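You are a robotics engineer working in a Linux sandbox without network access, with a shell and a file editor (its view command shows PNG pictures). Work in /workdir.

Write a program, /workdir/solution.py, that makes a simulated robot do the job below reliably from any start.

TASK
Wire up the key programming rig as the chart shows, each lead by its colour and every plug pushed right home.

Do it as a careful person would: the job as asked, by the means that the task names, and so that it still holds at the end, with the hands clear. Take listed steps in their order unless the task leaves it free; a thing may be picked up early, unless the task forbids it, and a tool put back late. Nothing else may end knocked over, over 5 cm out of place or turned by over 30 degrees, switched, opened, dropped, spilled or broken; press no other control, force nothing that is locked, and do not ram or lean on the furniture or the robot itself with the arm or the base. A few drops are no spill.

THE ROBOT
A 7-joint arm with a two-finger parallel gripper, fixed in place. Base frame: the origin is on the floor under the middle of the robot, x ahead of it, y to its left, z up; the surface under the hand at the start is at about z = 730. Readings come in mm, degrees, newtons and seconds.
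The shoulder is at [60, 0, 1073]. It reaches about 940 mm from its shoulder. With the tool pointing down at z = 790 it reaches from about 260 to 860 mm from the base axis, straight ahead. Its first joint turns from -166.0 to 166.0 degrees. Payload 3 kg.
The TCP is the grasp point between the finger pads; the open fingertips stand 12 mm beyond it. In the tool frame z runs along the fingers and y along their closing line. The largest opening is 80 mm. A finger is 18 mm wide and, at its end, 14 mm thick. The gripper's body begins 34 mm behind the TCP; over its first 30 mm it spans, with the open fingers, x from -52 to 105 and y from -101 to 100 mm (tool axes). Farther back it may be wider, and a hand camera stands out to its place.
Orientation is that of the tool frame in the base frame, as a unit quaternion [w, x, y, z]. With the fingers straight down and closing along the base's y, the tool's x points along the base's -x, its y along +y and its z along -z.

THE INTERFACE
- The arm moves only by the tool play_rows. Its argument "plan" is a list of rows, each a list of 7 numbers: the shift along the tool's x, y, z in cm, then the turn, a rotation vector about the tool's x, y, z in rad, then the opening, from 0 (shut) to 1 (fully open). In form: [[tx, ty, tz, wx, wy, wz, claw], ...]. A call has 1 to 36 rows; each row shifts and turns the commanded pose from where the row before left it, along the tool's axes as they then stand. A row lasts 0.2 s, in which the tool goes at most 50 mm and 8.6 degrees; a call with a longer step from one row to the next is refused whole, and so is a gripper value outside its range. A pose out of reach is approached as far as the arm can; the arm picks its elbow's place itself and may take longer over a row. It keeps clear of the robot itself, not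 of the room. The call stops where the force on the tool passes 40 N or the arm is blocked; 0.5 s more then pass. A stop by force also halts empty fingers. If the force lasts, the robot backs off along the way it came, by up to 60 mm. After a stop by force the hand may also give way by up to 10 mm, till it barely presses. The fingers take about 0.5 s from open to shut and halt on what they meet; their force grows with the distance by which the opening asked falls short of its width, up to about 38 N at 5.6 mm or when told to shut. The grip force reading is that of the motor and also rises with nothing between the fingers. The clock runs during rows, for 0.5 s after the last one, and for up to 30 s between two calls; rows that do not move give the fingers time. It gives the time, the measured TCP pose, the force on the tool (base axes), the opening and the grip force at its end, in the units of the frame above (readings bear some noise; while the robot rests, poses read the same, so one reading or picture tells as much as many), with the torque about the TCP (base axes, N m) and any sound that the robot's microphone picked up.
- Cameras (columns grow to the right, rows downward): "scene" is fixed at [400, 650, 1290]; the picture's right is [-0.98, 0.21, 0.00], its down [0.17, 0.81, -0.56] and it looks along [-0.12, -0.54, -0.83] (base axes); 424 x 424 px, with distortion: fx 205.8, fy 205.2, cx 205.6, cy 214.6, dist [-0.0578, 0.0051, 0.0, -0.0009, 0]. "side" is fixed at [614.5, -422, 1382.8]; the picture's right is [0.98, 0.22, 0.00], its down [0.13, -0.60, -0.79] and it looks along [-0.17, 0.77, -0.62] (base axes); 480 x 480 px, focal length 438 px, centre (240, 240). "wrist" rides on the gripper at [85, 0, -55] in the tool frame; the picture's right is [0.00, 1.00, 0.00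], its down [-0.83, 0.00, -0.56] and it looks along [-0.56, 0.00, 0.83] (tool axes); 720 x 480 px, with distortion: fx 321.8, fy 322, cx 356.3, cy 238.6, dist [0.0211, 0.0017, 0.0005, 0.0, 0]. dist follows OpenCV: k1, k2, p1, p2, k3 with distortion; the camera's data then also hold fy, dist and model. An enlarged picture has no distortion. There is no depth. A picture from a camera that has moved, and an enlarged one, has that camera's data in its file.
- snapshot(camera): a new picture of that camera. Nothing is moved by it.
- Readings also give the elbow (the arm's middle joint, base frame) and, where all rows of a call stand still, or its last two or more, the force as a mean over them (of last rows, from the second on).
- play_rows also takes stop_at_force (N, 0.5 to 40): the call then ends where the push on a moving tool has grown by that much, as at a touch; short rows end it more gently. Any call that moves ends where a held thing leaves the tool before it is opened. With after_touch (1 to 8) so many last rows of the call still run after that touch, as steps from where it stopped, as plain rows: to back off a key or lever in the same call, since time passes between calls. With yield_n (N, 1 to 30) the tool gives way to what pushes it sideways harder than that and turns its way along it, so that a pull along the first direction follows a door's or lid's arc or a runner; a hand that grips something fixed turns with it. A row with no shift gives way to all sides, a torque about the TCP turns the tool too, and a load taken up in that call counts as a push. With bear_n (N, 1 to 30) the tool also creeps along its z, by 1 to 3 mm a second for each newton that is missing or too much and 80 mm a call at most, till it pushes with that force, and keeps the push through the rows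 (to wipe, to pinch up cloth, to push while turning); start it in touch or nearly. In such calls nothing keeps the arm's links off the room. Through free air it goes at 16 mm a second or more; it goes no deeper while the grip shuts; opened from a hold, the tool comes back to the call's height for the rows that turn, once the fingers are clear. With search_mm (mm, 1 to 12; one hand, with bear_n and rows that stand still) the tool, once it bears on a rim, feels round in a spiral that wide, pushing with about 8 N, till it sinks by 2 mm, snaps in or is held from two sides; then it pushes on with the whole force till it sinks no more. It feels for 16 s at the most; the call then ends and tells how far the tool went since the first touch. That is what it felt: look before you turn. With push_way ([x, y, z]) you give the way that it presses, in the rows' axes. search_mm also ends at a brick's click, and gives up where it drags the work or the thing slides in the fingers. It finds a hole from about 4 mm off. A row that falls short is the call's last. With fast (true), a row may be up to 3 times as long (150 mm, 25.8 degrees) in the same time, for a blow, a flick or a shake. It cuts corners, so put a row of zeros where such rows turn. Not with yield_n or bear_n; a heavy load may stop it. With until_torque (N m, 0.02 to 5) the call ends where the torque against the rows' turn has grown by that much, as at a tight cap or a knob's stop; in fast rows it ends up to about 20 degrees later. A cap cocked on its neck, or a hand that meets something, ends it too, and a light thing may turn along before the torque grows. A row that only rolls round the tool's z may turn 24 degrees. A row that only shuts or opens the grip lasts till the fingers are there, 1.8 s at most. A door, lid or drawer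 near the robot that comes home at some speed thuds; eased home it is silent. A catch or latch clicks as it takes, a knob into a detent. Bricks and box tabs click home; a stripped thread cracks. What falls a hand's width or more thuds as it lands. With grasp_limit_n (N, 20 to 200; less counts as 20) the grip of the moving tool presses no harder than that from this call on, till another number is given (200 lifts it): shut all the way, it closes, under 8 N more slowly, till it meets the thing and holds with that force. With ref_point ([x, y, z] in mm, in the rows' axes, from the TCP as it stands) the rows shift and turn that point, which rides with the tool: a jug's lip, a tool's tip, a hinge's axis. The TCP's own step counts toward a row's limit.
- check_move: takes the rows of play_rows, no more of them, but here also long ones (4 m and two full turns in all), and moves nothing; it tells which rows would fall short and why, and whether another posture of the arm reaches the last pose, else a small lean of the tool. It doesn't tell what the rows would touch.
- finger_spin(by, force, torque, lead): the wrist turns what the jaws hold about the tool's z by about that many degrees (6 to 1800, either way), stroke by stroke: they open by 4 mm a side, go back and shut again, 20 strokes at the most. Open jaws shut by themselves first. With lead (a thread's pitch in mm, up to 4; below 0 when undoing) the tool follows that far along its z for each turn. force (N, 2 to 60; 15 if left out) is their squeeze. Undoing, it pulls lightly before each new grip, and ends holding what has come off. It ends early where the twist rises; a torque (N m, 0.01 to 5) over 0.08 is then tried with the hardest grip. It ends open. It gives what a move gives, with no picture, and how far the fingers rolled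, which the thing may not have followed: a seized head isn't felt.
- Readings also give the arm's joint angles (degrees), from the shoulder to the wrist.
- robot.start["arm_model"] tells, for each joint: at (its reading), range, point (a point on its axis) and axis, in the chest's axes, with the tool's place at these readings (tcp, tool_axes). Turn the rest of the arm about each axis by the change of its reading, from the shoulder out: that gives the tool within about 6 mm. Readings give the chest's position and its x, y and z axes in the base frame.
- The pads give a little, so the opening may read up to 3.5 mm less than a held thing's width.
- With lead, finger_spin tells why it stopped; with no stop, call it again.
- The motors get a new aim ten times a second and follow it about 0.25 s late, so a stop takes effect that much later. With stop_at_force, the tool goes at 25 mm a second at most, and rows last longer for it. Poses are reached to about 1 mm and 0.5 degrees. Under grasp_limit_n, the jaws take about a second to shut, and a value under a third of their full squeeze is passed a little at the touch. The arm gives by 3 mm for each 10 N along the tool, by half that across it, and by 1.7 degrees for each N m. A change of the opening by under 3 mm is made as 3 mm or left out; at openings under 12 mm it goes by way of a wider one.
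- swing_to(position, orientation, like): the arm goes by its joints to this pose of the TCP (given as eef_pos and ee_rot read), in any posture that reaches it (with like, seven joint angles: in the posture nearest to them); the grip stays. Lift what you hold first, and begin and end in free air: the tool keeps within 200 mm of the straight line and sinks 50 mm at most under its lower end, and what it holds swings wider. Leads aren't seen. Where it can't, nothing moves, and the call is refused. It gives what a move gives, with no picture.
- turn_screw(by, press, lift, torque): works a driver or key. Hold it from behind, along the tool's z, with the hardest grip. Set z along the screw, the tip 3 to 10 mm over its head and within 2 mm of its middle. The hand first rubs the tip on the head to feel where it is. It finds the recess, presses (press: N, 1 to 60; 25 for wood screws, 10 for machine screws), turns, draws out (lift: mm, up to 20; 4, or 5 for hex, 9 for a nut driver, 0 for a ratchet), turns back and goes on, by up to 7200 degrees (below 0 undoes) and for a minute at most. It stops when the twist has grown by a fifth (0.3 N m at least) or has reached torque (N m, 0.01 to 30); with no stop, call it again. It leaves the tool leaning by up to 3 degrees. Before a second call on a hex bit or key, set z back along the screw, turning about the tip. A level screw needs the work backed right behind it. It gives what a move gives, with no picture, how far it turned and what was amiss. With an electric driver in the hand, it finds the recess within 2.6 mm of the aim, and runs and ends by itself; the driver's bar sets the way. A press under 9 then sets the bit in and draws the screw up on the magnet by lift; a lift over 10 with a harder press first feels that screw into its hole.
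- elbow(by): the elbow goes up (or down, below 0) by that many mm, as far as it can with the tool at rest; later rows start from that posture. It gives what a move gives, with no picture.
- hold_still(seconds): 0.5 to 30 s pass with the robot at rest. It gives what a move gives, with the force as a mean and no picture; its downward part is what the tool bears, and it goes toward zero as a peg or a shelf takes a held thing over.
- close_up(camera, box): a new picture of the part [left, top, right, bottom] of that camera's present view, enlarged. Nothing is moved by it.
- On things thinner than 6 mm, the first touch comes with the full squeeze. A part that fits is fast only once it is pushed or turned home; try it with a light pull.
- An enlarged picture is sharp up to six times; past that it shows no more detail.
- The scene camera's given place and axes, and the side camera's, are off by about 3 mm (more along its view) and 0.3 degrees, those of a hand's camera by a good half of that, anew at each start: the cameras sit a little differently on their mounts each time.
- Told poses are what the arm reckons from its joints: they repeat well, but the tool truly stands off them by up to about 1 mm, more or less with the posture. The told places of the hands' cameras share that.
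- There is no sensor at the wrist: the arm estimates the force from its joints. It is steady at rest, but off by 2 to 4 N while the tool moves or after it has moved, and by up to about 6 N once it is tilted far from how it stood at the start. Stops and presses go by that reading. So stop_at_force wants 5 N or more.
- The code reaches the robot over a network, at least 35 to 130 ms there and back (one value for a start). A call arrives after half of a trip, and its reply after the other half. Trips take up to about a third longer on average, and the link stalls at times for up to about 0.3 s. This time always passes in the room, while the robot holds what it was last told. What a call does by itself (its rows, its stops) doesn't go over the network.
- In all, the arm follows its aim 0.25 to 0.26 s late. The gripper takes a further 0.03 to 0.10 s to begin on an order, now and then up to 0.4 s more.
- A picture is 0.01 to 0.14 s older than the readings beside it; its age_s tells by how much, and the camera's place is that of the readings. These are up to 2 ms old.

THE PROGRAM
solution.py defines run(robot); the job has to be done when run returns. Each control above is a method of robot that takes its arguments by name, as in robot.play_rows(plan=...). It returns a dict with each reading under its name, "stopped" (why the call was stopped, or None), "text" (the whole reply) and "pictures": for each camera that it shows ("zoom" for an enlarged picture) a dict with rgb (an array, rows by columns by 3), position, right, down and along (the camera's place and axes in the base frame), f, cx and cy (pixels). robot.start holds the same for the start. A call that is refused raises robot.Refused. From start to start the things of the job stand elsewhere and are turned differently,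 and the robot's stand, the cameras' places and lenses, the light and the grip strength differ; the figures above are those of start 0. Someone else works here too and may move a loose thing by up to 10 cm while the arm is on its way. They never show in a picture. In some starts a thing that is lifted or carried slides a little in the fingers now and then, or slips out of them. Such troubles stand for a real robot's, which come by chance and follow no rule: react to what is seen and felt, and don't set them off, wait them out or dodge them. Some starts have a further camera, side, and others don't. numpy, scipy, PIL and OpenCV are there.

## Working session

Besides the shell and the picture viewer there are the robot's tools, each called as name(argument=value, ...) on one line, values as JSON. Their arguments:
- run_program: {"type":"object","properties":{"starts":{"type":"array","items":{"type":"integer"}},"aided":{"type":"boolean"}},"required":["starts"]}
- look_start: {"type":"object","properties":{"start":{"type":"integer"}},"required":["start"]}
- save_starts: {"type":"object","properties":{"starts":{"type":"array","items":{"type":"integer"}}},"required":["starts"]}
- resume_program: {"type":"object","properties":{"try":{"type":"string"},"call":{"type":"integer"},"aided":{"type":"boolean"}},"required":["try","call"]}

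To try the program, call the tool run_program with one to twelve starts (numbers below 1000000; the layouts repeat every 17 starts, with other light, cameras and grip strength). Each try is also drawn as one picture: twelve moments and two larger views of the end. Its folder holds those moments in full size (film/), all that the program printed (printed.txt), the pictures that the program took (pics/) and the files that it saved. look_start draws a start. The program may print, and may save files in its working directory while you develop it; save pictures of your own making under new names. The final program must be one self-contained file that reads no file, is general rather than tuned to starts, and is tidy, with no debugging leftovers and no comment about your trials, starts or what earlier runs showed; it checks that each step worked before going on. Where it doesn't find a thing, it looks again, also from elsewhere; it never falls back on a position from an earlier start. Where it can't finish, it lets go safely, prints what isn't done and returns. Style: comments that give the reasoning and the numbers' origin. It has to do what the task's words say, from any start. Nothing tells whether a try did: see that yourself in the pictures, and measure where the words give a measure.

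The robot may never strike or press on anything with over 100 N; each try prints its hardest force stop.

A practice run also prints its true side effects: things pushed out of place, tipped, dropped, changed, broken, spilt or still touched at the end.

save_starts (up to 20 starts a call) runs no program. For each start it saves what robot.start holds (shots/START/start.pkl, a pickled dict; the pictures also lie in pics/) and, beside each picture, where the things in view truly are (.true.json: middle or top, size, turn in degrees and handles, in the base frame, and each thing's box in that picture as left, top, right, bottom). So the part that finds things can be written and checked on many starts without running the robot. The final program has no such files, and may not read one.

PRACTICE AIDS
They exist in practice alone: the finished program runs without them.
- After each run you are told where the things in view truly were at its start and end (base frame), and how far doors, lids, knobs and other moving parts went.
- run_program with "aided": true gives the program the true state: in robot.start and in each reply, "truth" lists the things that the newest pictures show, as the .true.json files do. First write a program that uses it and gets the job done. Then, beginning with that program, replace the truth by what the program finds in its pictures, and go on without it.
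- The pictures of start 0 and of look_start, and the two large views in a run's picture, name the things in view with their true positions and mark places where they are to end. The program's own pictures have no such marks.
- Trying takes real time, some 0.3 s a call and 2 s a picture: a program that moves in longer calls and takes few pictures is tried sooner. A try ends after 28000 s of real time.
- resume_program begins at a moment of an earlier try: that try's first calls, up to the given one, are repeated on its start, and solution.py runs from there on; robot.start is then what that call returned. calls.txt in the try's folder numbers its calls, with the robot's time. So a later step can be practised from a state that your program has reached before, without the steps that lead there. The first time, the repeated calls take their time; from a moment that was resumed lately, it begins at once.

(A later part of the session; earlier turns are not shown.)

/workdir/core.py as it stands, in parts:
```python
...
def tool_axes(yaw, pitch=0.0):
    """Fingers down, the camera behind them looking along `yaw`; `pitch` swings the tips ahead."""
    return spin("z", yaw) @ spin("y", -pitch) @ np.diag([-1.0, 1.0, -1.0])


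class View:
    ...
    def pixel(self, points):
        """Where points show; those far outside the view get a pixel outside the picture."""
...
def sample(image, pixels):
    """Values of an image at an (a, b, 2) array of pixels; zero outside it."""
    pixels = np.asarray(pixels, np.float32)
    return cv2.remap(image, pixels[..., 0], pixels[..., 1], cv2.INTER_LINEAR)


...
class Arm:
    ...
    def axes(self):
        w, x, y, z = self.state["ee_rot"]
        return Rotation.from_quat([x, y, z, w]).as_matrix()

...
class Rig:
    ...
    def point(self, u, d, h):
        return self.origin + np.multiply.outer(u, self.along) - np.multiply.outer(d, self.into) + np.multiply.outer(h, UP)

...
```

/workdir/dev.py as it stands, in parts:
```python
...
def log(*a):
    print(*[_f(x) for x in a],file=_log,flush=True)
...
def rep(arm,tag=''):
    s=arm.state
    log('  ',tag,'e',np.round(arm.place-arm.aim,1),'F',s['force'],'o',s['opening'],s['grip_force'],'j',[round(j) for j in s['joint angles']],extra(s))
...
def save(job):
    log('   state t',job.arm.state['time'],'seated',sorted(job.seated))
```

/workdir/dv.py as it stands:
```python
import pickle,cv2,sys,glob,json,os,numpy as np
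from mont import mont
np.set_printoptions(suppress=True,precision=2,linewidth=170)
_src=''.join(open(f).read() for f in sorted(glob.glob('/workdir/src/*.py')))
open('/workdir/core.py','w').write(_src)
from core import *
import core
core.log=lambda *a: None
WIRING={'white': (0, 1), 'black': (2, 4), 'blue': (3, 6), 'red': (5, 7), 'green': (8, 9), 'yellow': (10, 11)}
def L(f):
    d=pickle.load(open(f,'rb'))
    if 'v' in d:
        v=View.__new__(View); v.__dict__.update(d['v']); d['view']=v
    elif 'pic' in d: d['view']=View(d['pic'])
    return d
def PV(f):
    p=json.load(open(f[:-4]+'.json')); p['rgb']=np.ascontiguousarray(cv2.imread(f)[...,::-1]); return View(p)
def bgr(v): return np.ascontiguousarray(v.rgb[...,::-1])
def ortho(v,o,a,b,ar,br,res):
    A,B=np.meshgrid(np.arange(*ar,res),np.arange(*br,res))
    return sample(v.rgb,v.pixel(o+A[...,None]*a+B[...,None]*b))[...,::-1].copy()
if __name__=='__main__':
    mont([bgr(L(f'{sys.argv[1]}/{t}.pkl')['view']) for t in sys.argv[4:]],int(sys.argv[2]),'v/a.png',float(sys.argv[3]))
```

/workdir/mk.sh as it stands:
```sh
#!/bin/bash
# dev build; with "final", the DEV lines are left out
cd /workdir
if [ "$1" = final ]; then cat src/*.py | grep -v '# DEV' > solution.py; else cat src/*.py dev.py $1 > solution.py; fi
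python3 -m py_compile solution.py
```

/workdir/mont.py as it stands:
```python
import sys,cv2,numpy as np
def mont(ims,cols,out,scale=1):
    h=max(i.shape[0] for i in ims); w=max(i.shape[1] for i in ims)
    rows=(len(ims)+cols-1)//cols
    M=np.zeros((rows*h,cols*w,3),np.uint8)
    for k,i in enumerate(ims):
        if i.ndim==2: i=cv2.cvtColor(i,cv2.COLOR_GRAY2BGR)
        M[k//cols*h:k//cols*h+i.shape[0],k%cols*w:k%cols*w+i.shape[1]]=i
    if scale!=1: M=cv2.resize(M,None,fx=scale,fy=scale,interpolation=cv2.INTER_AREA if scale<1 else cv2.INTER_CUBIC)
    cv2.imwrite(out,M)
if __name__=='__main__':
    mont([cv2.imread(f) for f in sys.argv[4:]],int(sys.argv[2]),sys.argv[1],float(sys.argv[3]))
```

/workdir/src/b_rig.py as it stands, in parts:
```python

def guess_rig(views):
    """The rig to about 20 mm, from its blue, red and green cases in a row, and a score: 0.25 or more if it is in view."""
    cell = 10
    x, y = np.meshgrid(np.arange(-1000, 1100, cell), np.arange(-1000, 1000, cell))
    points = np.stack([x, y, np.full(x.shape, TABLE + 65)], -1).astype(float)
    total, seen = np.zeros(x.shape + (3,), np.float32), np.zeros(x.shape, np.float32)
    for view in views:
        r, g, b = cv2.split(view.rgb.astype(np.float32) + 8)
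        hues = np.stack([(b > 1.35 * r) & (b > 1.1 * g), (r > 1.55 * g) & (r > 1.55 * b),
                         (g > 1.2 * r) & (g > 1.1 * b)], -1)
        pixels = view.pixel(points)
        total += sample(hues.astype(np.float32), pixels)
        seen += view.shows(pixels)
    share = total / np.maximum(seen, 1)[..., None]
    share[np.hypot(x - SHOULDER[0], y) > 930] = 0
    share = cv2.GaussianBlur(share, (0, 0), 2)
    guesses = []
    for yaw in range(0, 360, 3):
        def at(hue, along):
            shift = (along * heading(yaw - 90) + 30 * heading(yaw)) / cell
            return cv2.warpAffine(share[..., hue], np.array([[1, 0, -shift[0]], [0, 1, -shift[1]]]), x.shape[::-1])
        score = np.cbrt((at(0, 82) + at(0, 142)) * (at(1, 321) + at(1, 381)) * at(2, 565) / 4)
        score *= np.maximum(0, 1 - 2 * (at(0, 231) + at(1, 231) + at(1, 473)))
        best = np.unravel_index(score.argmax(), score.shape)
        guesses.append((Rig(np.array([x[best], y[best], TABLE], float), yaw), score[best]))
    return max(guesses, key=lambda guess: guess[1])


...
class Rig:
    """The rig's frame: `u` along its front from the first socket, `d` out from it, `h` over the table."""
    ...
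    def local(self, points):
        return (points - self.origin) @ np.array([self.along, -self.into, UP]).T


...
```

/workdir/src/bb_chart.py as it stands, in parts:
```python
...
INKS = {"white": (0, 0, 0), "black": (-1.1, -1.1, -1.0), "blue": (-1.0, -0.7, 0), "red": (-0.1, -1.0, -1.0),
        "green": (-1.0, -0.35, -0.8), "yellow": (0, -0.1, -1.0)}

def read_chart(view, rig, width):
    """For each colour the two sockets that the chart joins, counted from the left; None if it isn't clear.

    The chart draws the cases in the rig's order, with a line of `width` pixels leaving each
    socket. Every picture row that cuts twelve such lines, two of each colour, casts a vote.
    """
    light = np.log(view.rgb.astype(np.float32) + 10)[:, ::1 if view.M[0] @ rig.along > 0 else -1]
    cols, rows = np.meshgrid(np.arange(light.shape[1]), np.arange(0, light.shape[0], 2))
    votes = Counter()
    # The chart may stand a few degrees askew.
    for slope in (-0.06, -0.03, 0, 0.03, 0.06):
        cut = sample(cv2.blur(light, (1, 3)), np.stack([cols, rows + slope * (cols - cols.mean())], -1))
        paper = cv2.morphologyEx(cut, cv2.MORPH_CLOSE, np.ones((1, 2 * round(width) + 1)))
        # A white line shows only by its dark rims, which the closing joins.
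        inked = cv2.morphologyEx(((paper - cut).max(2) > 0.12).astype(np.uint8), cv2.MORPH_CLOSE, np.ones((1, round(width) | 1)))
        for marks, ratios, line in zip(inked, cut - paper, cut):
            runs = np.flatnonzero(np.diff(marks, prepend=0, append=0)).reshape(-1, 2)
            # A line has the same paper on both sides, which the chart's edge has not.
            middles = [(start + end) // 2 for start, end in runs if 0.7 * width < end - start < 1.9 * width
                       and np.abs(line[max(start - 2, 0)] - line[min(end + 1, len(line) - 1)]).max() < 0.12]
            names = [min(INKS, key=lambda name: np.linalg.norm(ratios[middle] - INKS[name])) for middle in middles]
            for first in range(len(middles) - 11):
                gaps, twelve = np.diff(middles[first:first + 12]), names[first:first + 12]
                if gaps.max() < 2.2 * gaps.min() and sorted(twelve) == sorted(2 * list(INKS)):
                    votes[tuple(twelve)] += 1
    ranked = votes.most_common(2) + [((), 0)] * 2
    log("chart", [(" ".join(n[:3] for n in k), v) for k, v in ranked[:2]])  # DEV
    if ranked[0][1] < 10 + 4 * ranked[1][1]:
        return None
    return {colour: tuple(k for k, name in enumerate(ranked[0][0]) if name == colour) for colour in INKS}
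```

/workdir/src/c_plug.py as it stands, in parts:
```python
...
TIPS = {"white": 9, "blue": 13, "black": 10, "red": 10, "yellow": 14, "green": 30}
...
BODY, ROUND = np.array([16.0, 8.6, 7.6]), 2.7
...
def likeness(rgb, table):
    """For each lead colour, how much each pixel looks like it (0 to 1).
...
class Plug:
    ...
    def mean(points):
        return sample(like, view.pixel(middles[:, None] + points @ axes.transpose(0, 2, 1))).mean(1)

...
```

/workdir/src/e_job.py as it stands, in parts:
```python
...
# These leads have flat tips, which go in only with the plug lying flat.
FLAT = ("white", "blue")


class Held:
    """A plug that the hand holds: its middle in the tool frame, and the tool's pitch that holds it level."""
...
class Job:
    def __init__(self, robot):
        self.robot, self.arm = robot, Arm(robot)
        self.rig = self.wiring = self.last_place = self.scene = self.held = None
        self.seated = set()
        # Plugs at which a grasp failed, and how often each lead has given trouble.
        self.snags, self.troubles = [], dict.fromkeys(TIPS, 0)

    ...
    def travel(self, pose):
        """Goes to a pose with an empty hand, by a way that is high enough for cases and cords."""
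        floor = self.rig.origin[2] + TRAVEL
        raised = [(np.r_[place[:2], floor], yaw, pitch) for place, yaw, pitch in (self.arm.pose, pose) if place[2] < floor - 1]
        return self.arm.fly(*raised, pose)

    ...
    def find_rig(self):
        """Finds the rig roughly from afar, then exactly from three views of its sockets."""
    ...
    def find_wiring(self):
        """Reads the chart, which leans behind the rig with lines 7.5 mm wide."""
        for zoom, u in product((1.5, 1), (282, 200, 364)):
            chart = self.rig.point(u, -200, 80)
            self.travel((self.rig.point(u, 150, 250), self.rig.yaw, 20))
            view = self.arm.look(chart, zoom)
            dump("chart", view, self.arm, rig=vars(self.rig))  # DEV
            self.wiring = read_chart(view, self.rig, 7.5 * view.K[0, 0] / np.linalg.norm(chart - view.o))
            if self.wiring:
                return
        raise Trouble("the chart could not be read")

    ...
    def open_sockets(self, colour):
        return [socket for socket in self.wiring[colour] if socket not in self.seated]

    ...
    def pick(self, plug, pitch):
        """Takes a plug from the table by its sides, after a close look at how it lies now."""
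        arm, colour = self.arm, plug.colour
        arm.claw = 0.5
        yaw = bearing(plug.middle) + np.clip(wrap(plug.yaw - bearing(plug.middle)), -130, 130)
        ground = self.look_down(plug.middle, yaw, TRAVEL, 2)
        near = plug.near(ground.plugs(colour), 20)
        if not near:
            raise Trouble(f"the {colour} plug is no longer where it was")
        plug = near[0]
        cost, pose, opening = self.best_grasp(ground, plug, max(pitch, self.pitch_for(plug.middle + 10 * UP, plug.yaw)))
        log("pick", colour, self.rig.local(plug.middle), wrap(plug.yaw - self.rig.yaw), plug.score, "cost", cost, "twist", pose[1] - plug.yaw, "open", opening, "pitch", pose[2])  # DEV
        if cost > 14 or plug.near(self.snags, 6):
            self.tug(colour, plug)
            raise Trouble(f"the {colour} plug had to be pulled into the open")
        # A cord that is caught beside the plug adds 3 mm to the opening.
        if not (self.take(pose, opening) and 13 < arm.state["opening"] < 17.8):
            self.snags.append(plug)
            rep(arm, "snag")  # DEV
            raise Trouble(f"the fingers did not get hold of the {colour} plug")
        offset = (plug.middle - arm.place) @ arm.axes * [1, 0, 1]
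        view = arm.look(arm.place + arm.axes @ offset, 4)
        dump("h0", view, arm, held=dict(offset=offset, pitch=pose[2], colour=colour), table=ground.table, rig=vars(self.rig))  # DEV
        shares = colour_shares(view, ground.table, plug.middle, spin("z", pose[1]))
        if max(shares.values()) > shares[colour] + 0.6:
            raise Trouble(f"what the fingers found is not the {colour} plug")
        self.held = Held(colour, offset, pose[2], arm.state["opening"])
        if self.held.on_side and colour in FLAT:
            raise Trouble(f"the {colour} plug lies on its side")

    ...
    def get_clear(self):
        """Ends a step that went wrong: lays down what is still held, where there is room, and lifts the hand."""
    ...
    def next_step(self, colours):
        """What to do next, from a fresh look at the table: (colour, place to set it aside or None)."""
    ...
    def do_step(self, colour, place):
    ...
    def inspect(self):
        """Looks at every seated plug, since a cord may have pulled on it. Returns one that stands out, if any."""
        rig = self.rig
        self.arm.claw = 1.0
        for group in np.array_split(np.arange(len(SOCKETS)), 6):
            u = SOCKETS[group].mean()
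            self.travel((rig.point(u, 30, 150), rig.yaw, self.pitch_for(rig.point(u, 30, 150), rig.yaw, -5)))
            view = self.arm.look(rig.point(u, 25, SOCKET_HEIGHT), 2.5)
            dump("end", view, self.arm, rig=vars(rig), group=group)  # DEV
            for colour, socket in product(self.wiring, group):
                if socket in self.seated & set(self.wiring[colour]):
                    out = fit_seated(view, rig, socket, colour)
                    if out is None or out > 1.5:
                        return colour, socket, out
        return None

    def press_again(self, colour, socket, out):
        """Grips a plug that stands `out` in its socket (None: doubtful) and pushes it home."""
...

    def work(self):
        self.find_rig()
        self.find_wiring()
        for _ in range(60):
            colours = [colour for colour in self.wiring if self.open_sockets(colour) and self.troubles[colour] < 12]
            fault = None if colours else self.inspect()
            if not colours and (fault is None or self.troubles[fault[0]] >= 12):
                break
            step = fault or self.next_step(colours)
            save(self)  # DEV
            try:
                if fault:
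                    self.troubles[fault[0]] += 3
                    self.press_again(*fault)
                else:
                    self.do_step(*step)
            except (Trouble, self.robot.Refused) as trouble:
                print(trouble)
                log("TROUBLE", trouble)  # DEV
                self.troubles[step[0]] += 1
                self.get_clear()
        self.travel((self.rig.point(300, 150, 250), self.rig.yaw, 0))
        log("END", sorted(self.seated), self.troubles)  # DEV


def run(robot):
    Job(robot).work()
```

View /workdir/v/a.png

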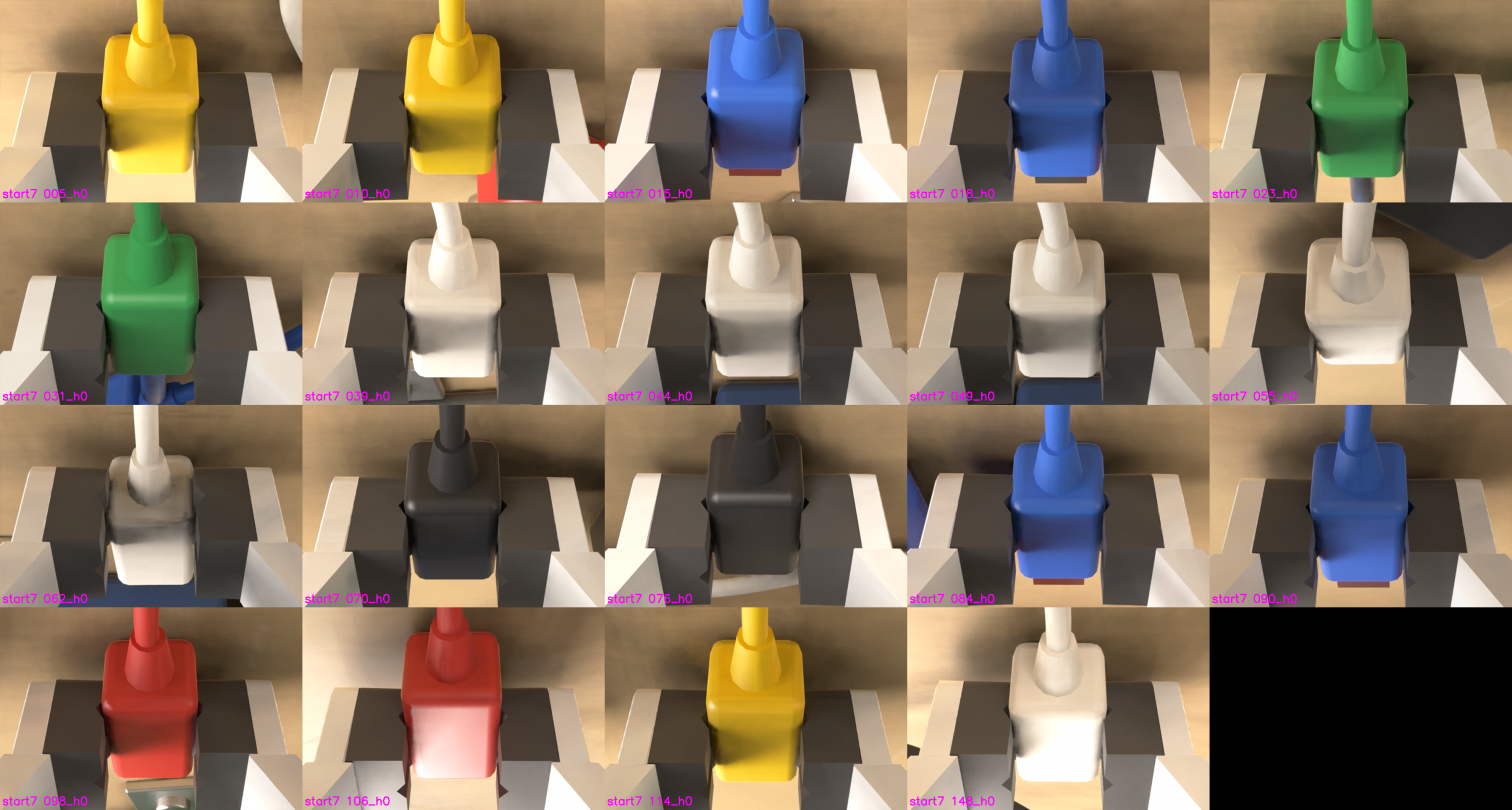

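```bash
cd /workdir && cat > t28.py <<'E'
from dv import *
for run in sys.argv[1:]:
    for f in sorted(glob.glob(f'runs/{run}/*h0.pkl')):
        d=L(f); h=d['held']; view=d['view']; middle=d['pos']+d['R']@h['offset']; axes=d['R']@tool_axes(0,h['pitch']).T
        faces = np.array([list(product((-8, -4, 0, 4, 8), (-4, -2, 2, 4), [BODY[2]])), list(product([-BODY[0]], (-7, -6, 6, 7), (-4, -2, 0, 2, 4)))])
        likes = likeness(sample(view.rgb, view.pixel(middle + faces @ axes.T)), d['table'])
        s=[' '.join(f'{c[:3]}{l[k].mean():.1f}' for c,l in likes.items() if l[k].mean()>0.05) for k in (0,1)]
        if s[0]!=h['colour'][:3]+'1.0' or s[0]!=s[1]: print(run[4:],os.path.basename(f)[:3],h['colour'],'| top',s[0],'| back',s[1])
E
python3 t28.py 014_start10 014_start3 014_start7
```

```text
start10 013 yellow | top yel0.7 | back yel1.0
start10 019 yellow | top yel1.0 | back yel0.9
start10 030 blue | top blu0.5 whi0.3 | back blu1.0
start10 051 white | top whi0.7 | back whi0.8
start10 068 white | top whi1.0 | back whi0.5 bla0.1
start10 076 black | top bla1.0 | back bla0.2
start10 082 black | top bla1.0 | back bla0.5
start10 101 blue | top blu1.0 | back blu0.8
start10 120 red | top whi0.9 | back red0.9
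start3 008 red | top red1.0 | back red0.9
start3 013 blue | top blu1.0 | back blu0.9
start3 021 yellow | top yel0.8 | back yel0.9
start3 027 yellow | top yel1.0 | back blu0.2 yel0.7
start3 043 green | top gre0.9 | back gre1.0
start3 059 white | top whi0.7 | back whi0.6
start3 065 white | top whi0.9 | back whi0.2 bla0.1
start3 072 white | top whi0.2 bla0.4 | back whi0.7
start3 080 black | top bla1.0 | back bla0.1
start3 086 black | top bla0.9 | back bla0.2
start3 094 blue | top blu1.0 | back blu0.9
start3 100 blue | top blu1.0 | back blu0.8
start3 108 red | top red1.0 | back red0.9
start3 113 red | top red1.0 | back red0.9
start3 118 red | top red1.0 | back red0.6
start3 126 red | top red0.7 | back red1.0
start7 010 yellow | top yel0.6 | back yel0.8
start7 018 blue | top blu1.0 | back blu0.9
start7 039 white | top whi0.9 | back whi0.7
start7 044 white | top whi0.2 bla0.6 | back whi0.5
start7 049 white | top whi0.3 bla0.5 | back whi0.6
start7 055 white | top whi0.9 | back whi0.1
start7 062 white | top whi0.6 bla0.3 | back bla0.1
start7 070 black | top bla1.0 | back bla0.3
start7 076 black | top bla0.8 | back bla0.2
start7 090 blue | top blu1.0 | back blu0.9
start7 106 red | top red0.3 whi0.5 | back red1.0
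start7 114 yellow | top yel0.8 | back yel0.9
start7 148 white | top whi1.0 | back whi0.6
```

```bash
cd /workdir && python3 - <<'E'
p='src/e_job.py'; s=open(p).read()
s=s.replace('''        if max(shares.values()) > shares[colour] + 0.6:
''','''        # Glare looks white and shade looks black, so only a wrong hue counts against the plug.
        if shares[colour] < 0.2 or any(shares[name] > 0.6 for name in set(TIPS) - {colour, "white", "black"}):
''')
s=s.replace("if out is None or out > 1.5:","if out is None or out > 1.8:")
old=s[s.index('    def work(self):'):]
new='''    def work(self):
        """Does step after step, each from a fresh look, until all is wired or the rest keeps failing."""
        self.find_rig()
        self.find_wiring()
        for _ in range(60):
            colours = [colour for colour in self.wiring if self.open_sockets(colour) and self.troubles[colour] < PATIENCE]
            self.faults = [] if colours else self.inspect()
            steps = [self.next_step(colours)] if colours else [fault for fault in self.faults if self.troubles[fault[0]] < PATIENCE]
            if not steps:
                return
            save(self)  # DEV
            try:
                if colours:
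                    self.do_step(*steps[0])
                else:
                    self.troubles[steps[0][0]] += PATIENCE / 4
                    self.press_again(*steps[0])
            except (Trouble, self.robot.Refused) as trouble:
                print(trouble)
                log("TROUBLE", trouble)  # DEV
                self.troubles[steps[0][0]] += 1
                self.get_clear()

    def finish(self):
        """Says what is not done, and takes the empty hand away from the rig."""
        for colour in self.wiring or ():
            for socket in self.open_sockets(colour):
                print(f"not done: socket {socket + 1} from the left lacks its {colour} plug")
        for colour, socket, _ in self.faults:
            print(f"not done: the {colour} plug in socket {socket + 1} from the left does not look right home")
        if self.held:
            self.get_clear()
        if self.rig:
            self.travel((self.rig.point(300, 150, 250), self.rig.yaw, 0))
        log("END", sorted(self.seated), self.troubles, self.faults)  # DEV


def run(robot):
    job = Job(robot)
    try:
        job.work()
    except (Trouble, robot.Refused) as trouble:
        print(f"not done: {trouble}")
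    finally:
        job.finish()
'''
s=s.replace(old,new)
s=s.replace('''Returns one that stands out, if any."""
        rig = self.rig
''','''Returns those that stand out."""
        rig, faults = self.rig, []
''')
s=s.replace('''                        return colour, socket, out
        return None
''','''                        faults.append((colour, socket, out))
        return faults
''')
s=s.replace("        self.seated = set()\n","        self.seated, self.faults = set(), []\n")
s=s.replace('''FLAT = ("white", "blue")
''','''FLAT = ("white", "blue")
# A lead is given up after this many steps with it went wrong.
PATIENCE = 12
''')
open(p,'w').write(s)
E
./mk.sh
```

```text
(no output)
```

run_program(starts=[7,1,6], aided=true)

```text
start 7: the program ran to its end; ended at 25 s after 24 calls; force stops 0; side effects: none; picture: runs/015_start7/film.png
truly, at the start (base frame, mm): green lead middle [144.0, 424.0, 734.0]; green plug middle [196.0, 515.0, 737.0], turned -44.0 degrees; green plug middle [234.0, 479.0, 737.0], turned -44.0 degrees; black lead middle [229.0, 320.0, 734.0]; black plug middle [264.0, 408.0, 737.0], turned -38.0 degrees; black plug middle [305.0, 376.0, 737.0], turned -38.0 degrees; white lead middle [333.0, 292.0, 734.0]; white plug middle [383.0, 377.0, 737.0], turned -54.0 degrees; white plug middle [414.0, 335.0, 737.0], turned -54.0 degrees; yellow lead middle [274.0, 216.0, 734.0]; yellow plug middle [338.0, 289.0, 738.0], turned -57.0 degrees; yellow plug middle [367.0, 245.0, 737.0], turned -56.0 degrees; blue lead middle [519.0, 133.0, 734.0]; blue plug middle [510.0, 229.0, 737.0], turned -10.0 degrees; blue plug middle [561.0, 220.0, 737.0], turned -9.0 degrees; red lead middle [544.0, 66.0, 735.0]
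truly, at the end (base frame, mm): green lead middle [144.0, 424.0, 734.0]; green plug middle [196.0, 515.0, 737.0], turned -44.0 degrees; green plug middle [234.0, 479.0, 737.0], turned -44.0 degrees; black lead middle [229.0, 320.0, 734.0]; black plug middle [264.0, 408.0, 737.0], turned -38.0 degrees; black plug middle [305.0, 376.0, 737.0], turned -38.0 degrees; white lead middle [333.0, 292.0, 734.0]; white plug middle [383.0, 377.0, 737.0], turned -54.0 degrees; white plug middle [414.0, 335.0, 737.0], turned -54.0 degrees; yellow lead middle [274.0, 216.0, 734.0]; yellow plug middle [338.0, 289.0, 738.0], turned -57.0 degrees; yellow plug middle [367.0, 245.0, 737.0], turned -56.0 degrees; blue lead middle [519.0, 133.0, 734.0]; blue plug middle [510.0, 229.0, 737.0], turned -10.0 degrees; blue plug middle [561.0, 220.0, 737.0], turned -9.0 degrees; red lead middle [544.0, 66.0, 735.0]
not done: the chart could not be read

start 1: the program ran to its end; ended at 6008 s after 4569 calls; force stops 21, the hardest at 55 N; side effects: none; picture: runs/015_start1/film.png
truly, at the start (base frame, mm): green lead middle [261.0, 394.0, 734.0]; green plug middle [331.0, 472.0, 737.0], turned -56.0 degrees; green plug middle [360.0, 429.0, 737.0], turned -56.0 degrees; black lead middle [321.0, 298.0, 734.0]; black plug middle [374.0, 376.0, 737.0], turned -50.0 degrees; black plug middle [407.0, 337.0, 737.0], turned -50.0 degrees; white lead middle [387.0, 207.0, 734.0]; white plug middle [437.0, 287.0, 737.0], turned -48.0 degrees; white plug middle [472.0, 248.0, 737.0], turned -48.0 degrees; yellow lead middle [515.0, 212.0, 734.0]; yellow plug middle [529.0, 297.0, 737.0], turned -76.0 degrees; yellow plug middle [541.0, 246.0, 737.0], turned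 -76.0 degrees; blue lead middle [528.0, 158.0, 734.0]; blue plug middle [604.0, 219.0, 738.0], turned -66.0 degrees; blue plug middle [625.0, 171.0, 737.0], turned -66.0 degrees; red lead middle [625.0, -39.0, 734.0]
truly, at the end (base frame, mm): green lead middle [614.0, 17.0, 736.0]; green plug middle [729.0, -2.0, 737.0], turned 127.0 degrees; green plug middle [632.0, 151.0, 737.0], turned 163.0 degrees; black lead middle [315.0, 278.0, 733.0]; black plug middle [320.0, 381.0, 737.0], turned -20.0 degrees; black plug middle [407.0, 325.0, 737.0], turned -47.0 degrees; white lead middle [673.0, -70.0, 745.0]; white plug middle [765.0, -15.0, 738.0], turned 149.0 degrees; white plug middle [669.0, 21.0, 737.0], turned 128.0 degrees; yellow lead middle [668.0, 102.0, 745.0]; yellow plug middle [589.0, 168.0, 738.0], turned -23.0 degrees; yellow plug middle [726.0, 172.0, 772.0], turned -45.0 degrees; blue lead middle [397.0, 322.0, 744.0]; blue plug middle [437.0, 327.0, 739.0], turned 133.0 degrees; blue plug middle [501.0, 295.0, 737.0], turned 71.0 degrees; red lead middle [447.0, 277.0, 744.0]
go into socket 2
the black plug does not go into socket 2
the yellow plug does not go into socket 10
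the yellow plug does not go into socket 10
the yellow plug does not go into socket 10
the yellow plug does not go into socket 10
the white plug had to be pulled into the open
the blue plug does not go into socket 3
the blue plug does not go into socket 3
the blue plug does not go into socket 3
the blue plug does not go into socket 6
the blue plug does not go into socket 3
the blue plug does not go into socket 3
the blue plug sits too far askew in the fingers
the blue plug sits too far askew in the fingers
the blue plug does not go into socket 3
the blue plug does not go into socket 3
the blue plug does not go into socket 3
the blue plug sits too far askew in the fingers
the red plug does not go into socket 7
the red plug does not go into socket 7
the red plug does not go into socket 7
the red plug does not go into socket 7
the green plug does not go into socket 8
the green plug does not go into socket 8
the green plug does not go into socket 8
the green plug does not go into socket 8
the green plug does not go into socket 8
the green plug does not go into socket 8
the green plug does not go into socket 8
the green plug does not go into socket 8
the green plug does not go into socket 8
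the green plug does not go into socket 8
the green plug does not go into socket 8
the green plug does not go into socket 8
the way with the white lead is blocked
the white plug does not go into socket 12
the white lead slipped out of the fingers
the white plug had to be pulled into the open
the red plug does not go into socket 7
the yellow plug does not go into socket 10
the white plug does not go into socket 12
the red plug does not go into socket 7
the yellow plug does not go into socket 10
the white plug does not go into socket 12
the red plug does not go into socket 7
the yellow plug does not go into socket 10
the white plug sits too far askew in the fingers
the red plug does not go into socket 7
not done: socket 12 from the left lacks its white plug
not done: socket 2 from the left lacks its black plug
not done: socket 4 from the left lacks its black plug
not done: socket 3 from the left lacks its blue plug
not done: socket 6 from the left lacks its blue plug
not done: socket 7 from the left lacks its red plug
not done: socket 8 from the left lacks its green plug
not done: socket 9 from the left lacks its green plug
not done: socket 10 from the left lacks its yellow plug

start 6: the program ran to its end; ended at 25 s after 24 calls; force stops 0; side effects: none; picture: runs/015_start6/film.png
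truly, at the start (base frame, mm): green lead middle [343.0, 376.0, 734.0]; green plug middle [422.0, 445.0, 737.0], turned -63.0 degrees; green plug middle [445.0, 399.0, 737.0], turned -63.0 degrees; black lead middle [453.0, 234.0, 734.0]; black plug middle [442.0, 330.0, 737.0], turned -10.0 degrees; black plug middle [508.0, 314.0, 738.0], turned -19.0 degrees; white lead middle [482.0, 228.0, 735.0]; white plug middle [562.0, 279.0, 737.0], turned -74.0 degrees; white plug middle [577.0, 228.0, 737.0], turned -74.0 degrees; yellow lead middle [578.0, 142.0, 734.0]; yellow plug middle [637.0, 219.0, 737.0], turned -53.0 degrees; yellow plug middle [669.0, 177.0, 737.0], turned -53.0 degrees; blue lead middle [683.0, 70.0, 734.0]; blue plug middle [723.0, 158.0, 737.0], turned -40.0 degrees; blue plug middle [763.0, 125.0, 737.0], turned -40.0 degrees; red lead middle [720.0, -7.0, 734.0]
truly, at the end (base frame, mm): green lead middle [343.0, 376.0, 734.0]; green plug middle [422.0, 445.0, 737.0], turned -63.0 degrees; green plug middle [445.0, 399.0, 737.0], turned -63.0 degrees; black lead middle [453.0, 234.0, 734.0]; black plug middle [442.0, 330.0, 737.0], turned -10.0 degrees; black plug middle [508.0, 314.0, 738.0], turned -19.0 degrees; white lead middle [482.0, 228.0, 735.0]; white plug middle [562.0, 279.0, 737.0], turned -74.0 degrees; white plug middle [577.0, 228.0, 737.0], turned -74.0 degrees; yellow lead middle [578.0, 142.0, 734.0]; yellow plug middle [637.0, 219.0, 737.0], turned -53.0 degrees; yellow plug middle [669.0, 177.0, 737.0], turned -53.0 degrees; blue lead middle [683.0, 70.0, 734.0]; blue plug middle [723.0, 158.0, 737.0], turned -40.0 degrees; blue plug middle [763.0, 125.0, 737.0], turned -40.0 degrees; red lead middle [720.0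, -7.0, 734.0]
not done: the chart could not be read
```

```bash
cd /workdir; for s in 7 1 6; do grep -E "chart|guess|rig " runs/015_start$s/log.txt | head -16; done; python3 - <<'E'
from dv import *
fs=sorted(glob.glob('runs/015_start7/*chart.pkl'))[:4:3]+sorted(glob.glob('runs/015_start1/*chart.pkl'))[-2:]+sorted(glob.glob('runs/015_start6/*chart.pkl'))[:4:3]
print(fs)
mont([bgr(L(f)['view']) for f in fs],2,'v/a.png',1)
E
```

```text
guess [270. 550. 730.] 45 0.56
rig [279.8 565.3 730.4] 44.93 True [ 3.8  1.4 -4. ] last 715
   [001_chart] t 12.4 real 12
chart [['', 0], ['', 0]]
   [002_chart] t 14.6 real 14
chart [['', 0], ['', 0]]
   [003_chart] t 17.0 real 15
chart [['whi bla blu bla red blu red gre gre yel yel whi', 13], ['whi whi bla blu bla red blu red gre gre yel yel', 3]]
   [004_chart] t 19.1 real 17
chart [['', 0], ['', 0]]
   [005_chart] t 20.5 real 19
chart [['', 0], ['', 0]]
   [006_chart] t 23.0 real 21
chart [['whi bla blu bla red blu red gre gre yel yel whi', 7], ['whi whi bla blu bla red blu red gre gre yel yel', 3]]
guess [380. 520. 730.] 45 0.6
rig [385.9 530.9 730. ] 45.01 True [ 0.2 -0.5 -0.8] last 715
   [001_chart] t 13.8 real 13
chart [['whi bla blu bla red blu red gre gre yel yel whi', 24], ['', 0]]
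guess [490. 490. 730.] 45 0.69
rig [491.5 496.1 730.7] 45.08 True [-1.   0.   0.1] last 635
   [001_chart] t 13.7 real 12
chart [['', 0], ['', 0]]
   [002_chart] t 15.1 real 13
chart [['', 0], ['', 0]]
   [003_chart] t 16.9 real 15
chart [['', 0], ['', 0]]
   [004_chart] t 19.1 real 17
chart [['whi bla blu bla red blu red gre gre yel yel whi', 4], ['whi whi bla blu bla red blu red gre gre yel yel', 1]]
   [005_chart] t 20.5 real 18
chart [['', 0], ['', 0]]
   [006_chart] t 23.1 real 21
chart [['', 0], ['', 0]]
['runs/015_start7/001_chart.pkl', 'runs/015_start7/004_chart.pkl', 'runs/015_start1/001_chart.pkl', 'runs/015_start6/001_chart.pkl', 'runs/015_start6/004_chart.pkl']
```

View /workdir/v/a.png

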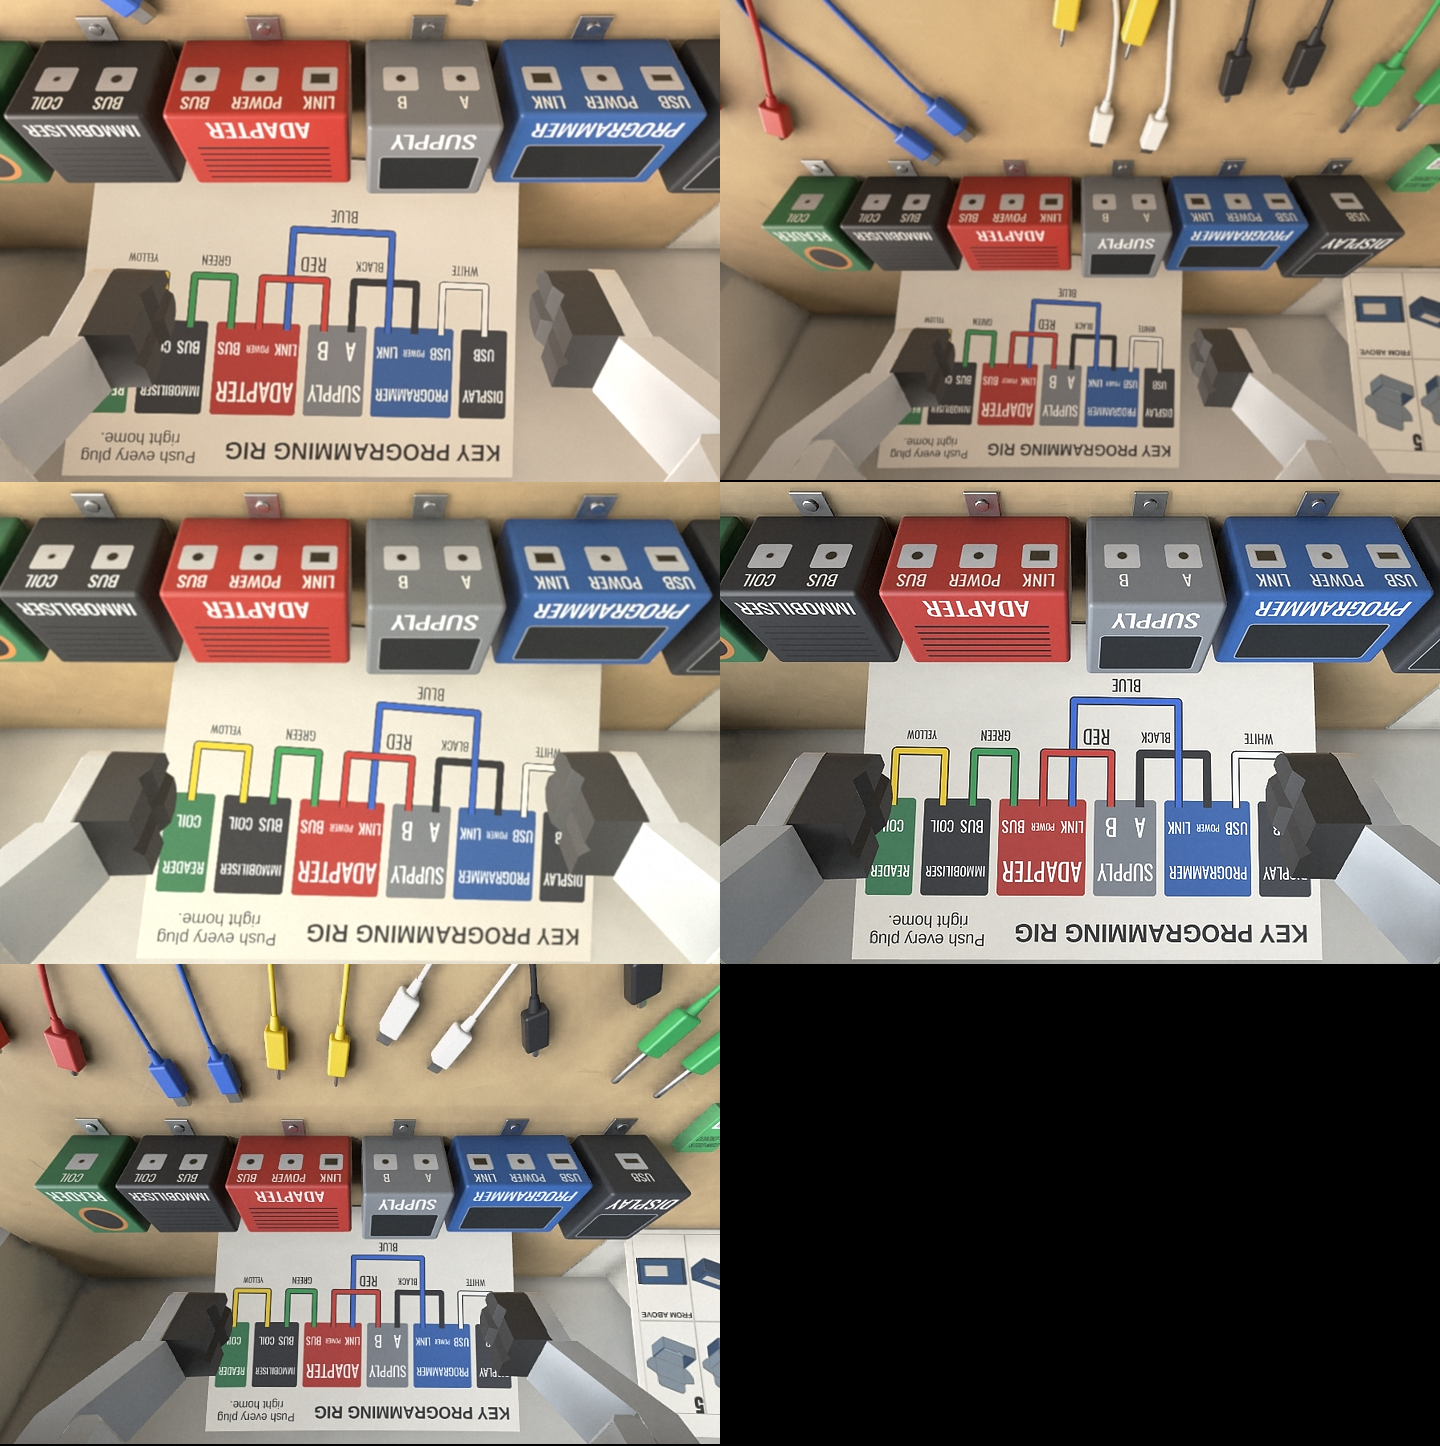

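```bash
cd /workdir && cat t26.py; grep -cE "swing refused" runs/015_start1/log.txt; grep -E "swing|resync|haul|blocked|short|slip" runs/015_start1/log.txt | cut -c1-210 | awk 'NR<=14 || !/swing/' | head -70
```

```text
from dv import *
import core,time
core.log=lambda *a: print(*a)
R=pickle.load(open('rigs.pkl','rb'))
for s in range(12):
    rig=Rig(np.r_[R[s][0][:2],730],R[s][1]); v=L(f'runs/008_start{s}/chart.pkl')['view']; t=time.time()
    w=read_chart(v,rig,5.5); print(s,w==WIRING,round(time.time()-t,1))
0
   swing e [0.5 0.1 0.2] F [0.1, -1.7, -0.7] o 39.9 0.1 j [22, 29, -15, 90, -5, 77, -36] []
  resync [ 1.7  0.8 -0.9]
   swing e [-0.2 -0.1 -0.4] F [0.0, 0.8, -1.8] o 39.9 0.1 j [23, 29, -16, 91, -5, 77, -36] ['stops so far: 1, the hardest at 40 N']
   swing e [ 0.2  0.5 -0.1] F [-1.1, 0.1, -0.2] o 39.9 0.0 j [18, 29, -11, 90, -7, 78, -34] ['stops so far: 1, the hardest at 40 N']
   swing e [ 0.5  0.1 -0.1] F [0.9, -0.4, -1.3] o 39.9 0.1 j [16, 28, -8, 91, -8, 77, -34] ['stops so far: 1, the hardest at 40 N']
   swing e [-0.4  0.3  0.1] F [0.4, 1.6, -1.3] o 39.9 0.2 j [20, 29, -13, 91, -6, 77, -35] ['stops so far: 1, the hardest at 40 N']
   swing e [-0.4 -0.4  0.1] F [-0.3, 0.5, -1.1] o 39.9 0.0 j [18, 28, -11, 91, -6, 77, -35] ['stops so far: 1, the hardest at 40 N']
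  resync [1.8 1.6 0.1]
   swing e [-0.3 -0.4 -0.5] F [0.1, 0.9, -0.5] o 39.9 0.1 j [18, 29, -11, 90, -7, 77, -35] ['stops so far: 3, the hardest at 41 N']
   swing e [ 0.5  1.1 -0.5] F [0.2, -0.1, -1.7] o 39.9 0.1 j [16, 29, -8, 90, -8, 78, -34] ['stops so far: 7, the hardest at 41 N']
   swing e [-0.1  0.2 -0.3] F [-0.3, 1.0, -3.9] o 39.9 0.0 j [20, 29, -14, 90, -6, 77, -35] ['stops so far: 7, the hardest at 41 N']
  resync [ 2. -1. -0.]
  resync [-0.7  2.1 -0.8]
   swing e [-0.4  0.2 -0.1] F [0.4, 2.0, -1.8] o 39.9 0.1 j [19, 29, -11, 90, -6, 78, -35] ['stops so far: 8, the hardest at 41 N']
  resync [-1.1 -0.7  1.8]
  resync [-0.6 -2.2 -0.5]
  resync [-0.8 -1.9  0.9]
   haul e [0. 0. 0.] F [-5.5, 10.3, -5.1] o 16.2 40.8 j [36, 20, -7, 140, -6, 10, 29] ['stops so far: 13, the hardest at 55 N', 'stopped in row 13: the force on the tool passed its limit at 55 N (the readings a
TROUBLE the way with the white lead is blocked
  resync [ 1.  -3.   0.1]
   slip e [ 0.  -0.1  0.1] F [1.4, -0.3, -4.1] o 3.1 41.3 j [10, 46, -3, 96, 15, 31, -50] ['stops so far: 13, the hardest at 55 N']
TROUBLE the white lead slipped out of the fingers
  resync [ 2.3 -0.4  0.6]
```

```bash
cd /workdir && python3 - <<'E'
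p='src/bb_chart.py'; s=open(p).read()
old=s[s.index('def read_chart'):]
new='''def read_chart(view, rig, width):
    """For each colour the two sockets that the chart joins, counted from the left; None if it isn't clear.

    The chart draws the cases in the rig's order, with a line of `width` pixels leaving each
    socket. Every picture row that cuts twelve such lines, two of each colour, casts a vote.
    """
    # The hand camera sees the chart upside down, so the cases come below the lines.
    rgb = view.rgb[:, ::1 if view.M[0] @ rig.along > 0 else -1].astype(np.float32) + 10
    light, hues = cv2.blur(np.log(rgb), (1, 3)), case_hues(rgb)
    below = cv2.blur(hues, (3, round(10 * width)), anchor=(1, 0))
    cols, rows = np.meshgrid(np.arange(light.shape[1]), np.arange(0, light.shape[0], 2))
    votes = Counter()
    # The chart may stand a few degrees askew.
    for slope in (-0.06, -0.03, 0, 0.03, 0.06):
        pixels = np.stack([cols, rows + slope * (cols - cols.mean())], -1)
        cut = sample(light, pixels)
        paper = cv2.morphologyEx(cut, cv2.MORPH_CLOSE, np.ones((1, 2 * round(width) + 1)))
        # A white line shows only by its dark rims, which the closing joins.
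        inked = cv2.morphologyEx(((paper - cut).max(2) > 0.12).astype(np.uint8), cv2.MORPH_CLOSE, np.ones((1, round(width) | 1)))
        for marks, ratios, line, cases in zip(inked, cut - paper, cut, sample(below, pixels)):
            runs = np.flatnonzero(np.diff(marks, prepend=0, append=0)).reshape(-1, 2)
            # A line has the same paper on both sides, which the chart's edge has not.
            middles = [(start + end) // 2 for start, end in runs if 0.7 * width < end - start < 1.9 * width
                       and np.abs(line[max(start - 2, 0)] - line[min(end + 1, len(line) - 1)]).max() < 0.12]
            names = [min(INKS, key=lambda name: np.linalg.norm(ratios[middle] - INKS[name])) for middle in middles]
            for first in range(len(middles) - 11):
                places, twelve = np.array(middles[first:first + 12]), names[first:first + 12]
                # Sockets 2 to 4 are on the blue case and 7 to 9 on the red one: this rules out a miscount.
                counted = min(cases[places[1:4], 0].min(), cases[places[6:9], 1].min()) > 0.15
                if counted and np.diff(places).max() < 2.2 * np.diff(places).min() and sorted(twelve) == sorted(2 * list(INKS)):
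                    votes[tuple(twelve)] += 1
    ranked = votes.most_common(2) + [((), 0)] * 2
    log("chart", [(" ".join(n[:3] for n in k), v) for k, v in ranked[:2]])  # DEV
    if ranked[0][1] < 10 + 4 * ranked[1][1]:
        return None
    return {colour: tuple(k for k, name in enumerate(ranked[0][0]) if name == colour) for colour in INKS}
'''
open(p,'w').write(s.replace(old,new))
p='src/b_rig.py'; s=open(p).read()
s=s.replace('''        r, g, b = cv2.split(view.rgb.astype(np.float32) + 8)
        hues = np.stack([(b > 1.35 * r) & (b > 1.1 * g), (r > 1.55 * g) & (r > 1.55 * b),
                         (g > 1.2 * r) & (g > 1.1 * b)], -1)
        pixels = view.pixel(points)
        total += sample(hues.astype(np.float32), pixels)
''','''        pixels = view.pixel(points)
        total += sample(case_hues(view.rgb), pixels)
''')
s=s.replace('''def guess_rig(views):''','''def case_hues(rgb):
    """Three layers that are 1 where a picture is plainly blue, red or green."""
    r, g, b = cv2.split(rgb.astype(np.float32) + 8)
    return np.stack([(b > 1.35 * r) & (b > 1.1 * g), (r > 1.55 * g) & (r > 1.55 * b),
                     (g > 1.2 * r) & (g > 1.1 * b)], -1).astype(np.float32)


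def guess_rig(views):''')
open(p,'w').write(s)
p='src/bb_chart.py'; s=open(p).read()
s=s.replace('''    rgb = view.rgb[:, ::1 if view.M[0] @ rig.along > 0 else -1].astype(np.float32) + 10
    light, hues = cv2.blur(np.log(rgb), (1, 3)), case_hues(rgb)
    below = cv2.blur(hues, (3, round(10 * width)), anchor=(1, 0))
''','''    rgb = view.rgb[:, ::1 if view.M[0] @ rig.along > 0 else -1].astype(np.float32)
    light = cv2.blur(np.log(rgb + 10), (1, 3))
    below = cv2.blur(case_hues(rgb), (3, round(10 * width)), anchor=(1, 0))
''')
open(p,'w').write(s)
p='src/e_job.py'; s=open(p).read()
s=s.replace('''        for zoom, u in product((1.5, 1), (282, 200, 364)):
            chart = self.rig.point(u, -200, 80)
            self.travel((self.rig.point(u, 150, 250), self.rig.yaw, 20))
''','''        for (pitch, zoom), u in product(((35, 1.5), (40, 1.2)), (282, 200, 364)):
            chart = self.rig.point(u, -200, 80)
            # At this pitch the chart shows clear of the fingers.
            self.travel((self.rig.point(u, 90, 260), self.rig.yaw, pitch))
''')
s=s.replace('''        self.find_wiring()
        for _ in range(60):
''','''        self.find_wiring()
        assert self.wiring == {'white': (0, 1), 'black': (2, 4), 'blue': (3, 6), 'red': (5, 7), 'green': (8, 9), 'yellow': (10, 11)}, self.wiring  # DEV
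        for _ in range(60):
            assert sum(self.troubles.values()) < 14  # DEV
''')
open(p,'w').write(s)
E
cat > x_chart.py <<'E'


def run(robot):
    job = Job(robot); job.find_rig(); job.find_wiring(); rep(job.arm, "chart"); print(job.wiring)
E
./mk.sh x_chart.py; python3 - <<'E'
import sys; sys.path.insert(0,'/workdir')
from dv import *
core.log=lambda *a: print(*a)
for f in sorted(glob.glob('runs/015*/*chart.pkl')):
    d=L(f); rig=Rig(d['rig']['origin'],d['rig']['yaw']); v=d['view']; print(f,end=' ')
    read_chart(v,rig,7.5*v.K[0,0]/np.linalg.norm(rig.point(rig.local(d['pos'])[0],-200,80)-v.o))
E
```

```text
runs/015_start1/001_chart.pkl chart [('', 0), ('', 0)]
runs/015_start6/001_chart.pkl chart [('', 0), ('', 0)]
runs/015_start6/002_chart.pkl chart [('', 0), ('', 0)]
runs/015_start6/003_chart.pkl chart [('', 0), ('', 0)]
runs/015_start6/004_chart.pkl chart [('whi whi bla blu bla red blu red gre gre yel yel', 1), ('', 0)]
runs/015_start6/005_chart.pkl chart [('', 0), ('', 0)]
runs/015_start6/006_chart.pkl chart [('', 0), ('', 0)]
runs/015_start7/001_chart.pkl chart [('', 0), ('', 0)]
runs/015_start7/002_chart.pkl chart [('', 0), ('', 0)]
runs/015_start7/003_chart.pkl chart [('whi whi bla blu bla red blu red gre gre yel yel', 3), ('', 0)]
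runs/015_start7/004_chart.pkl chart [('', 0), ('', 0)]
runs/015_start7/005_chart.pkl chart [('', 0), ('', 0)]
runs/015_start7/006_chart.pkl chart [('whi whi bla blu bla red blu red gre gre yel yel', 3), ('', 0)]
```

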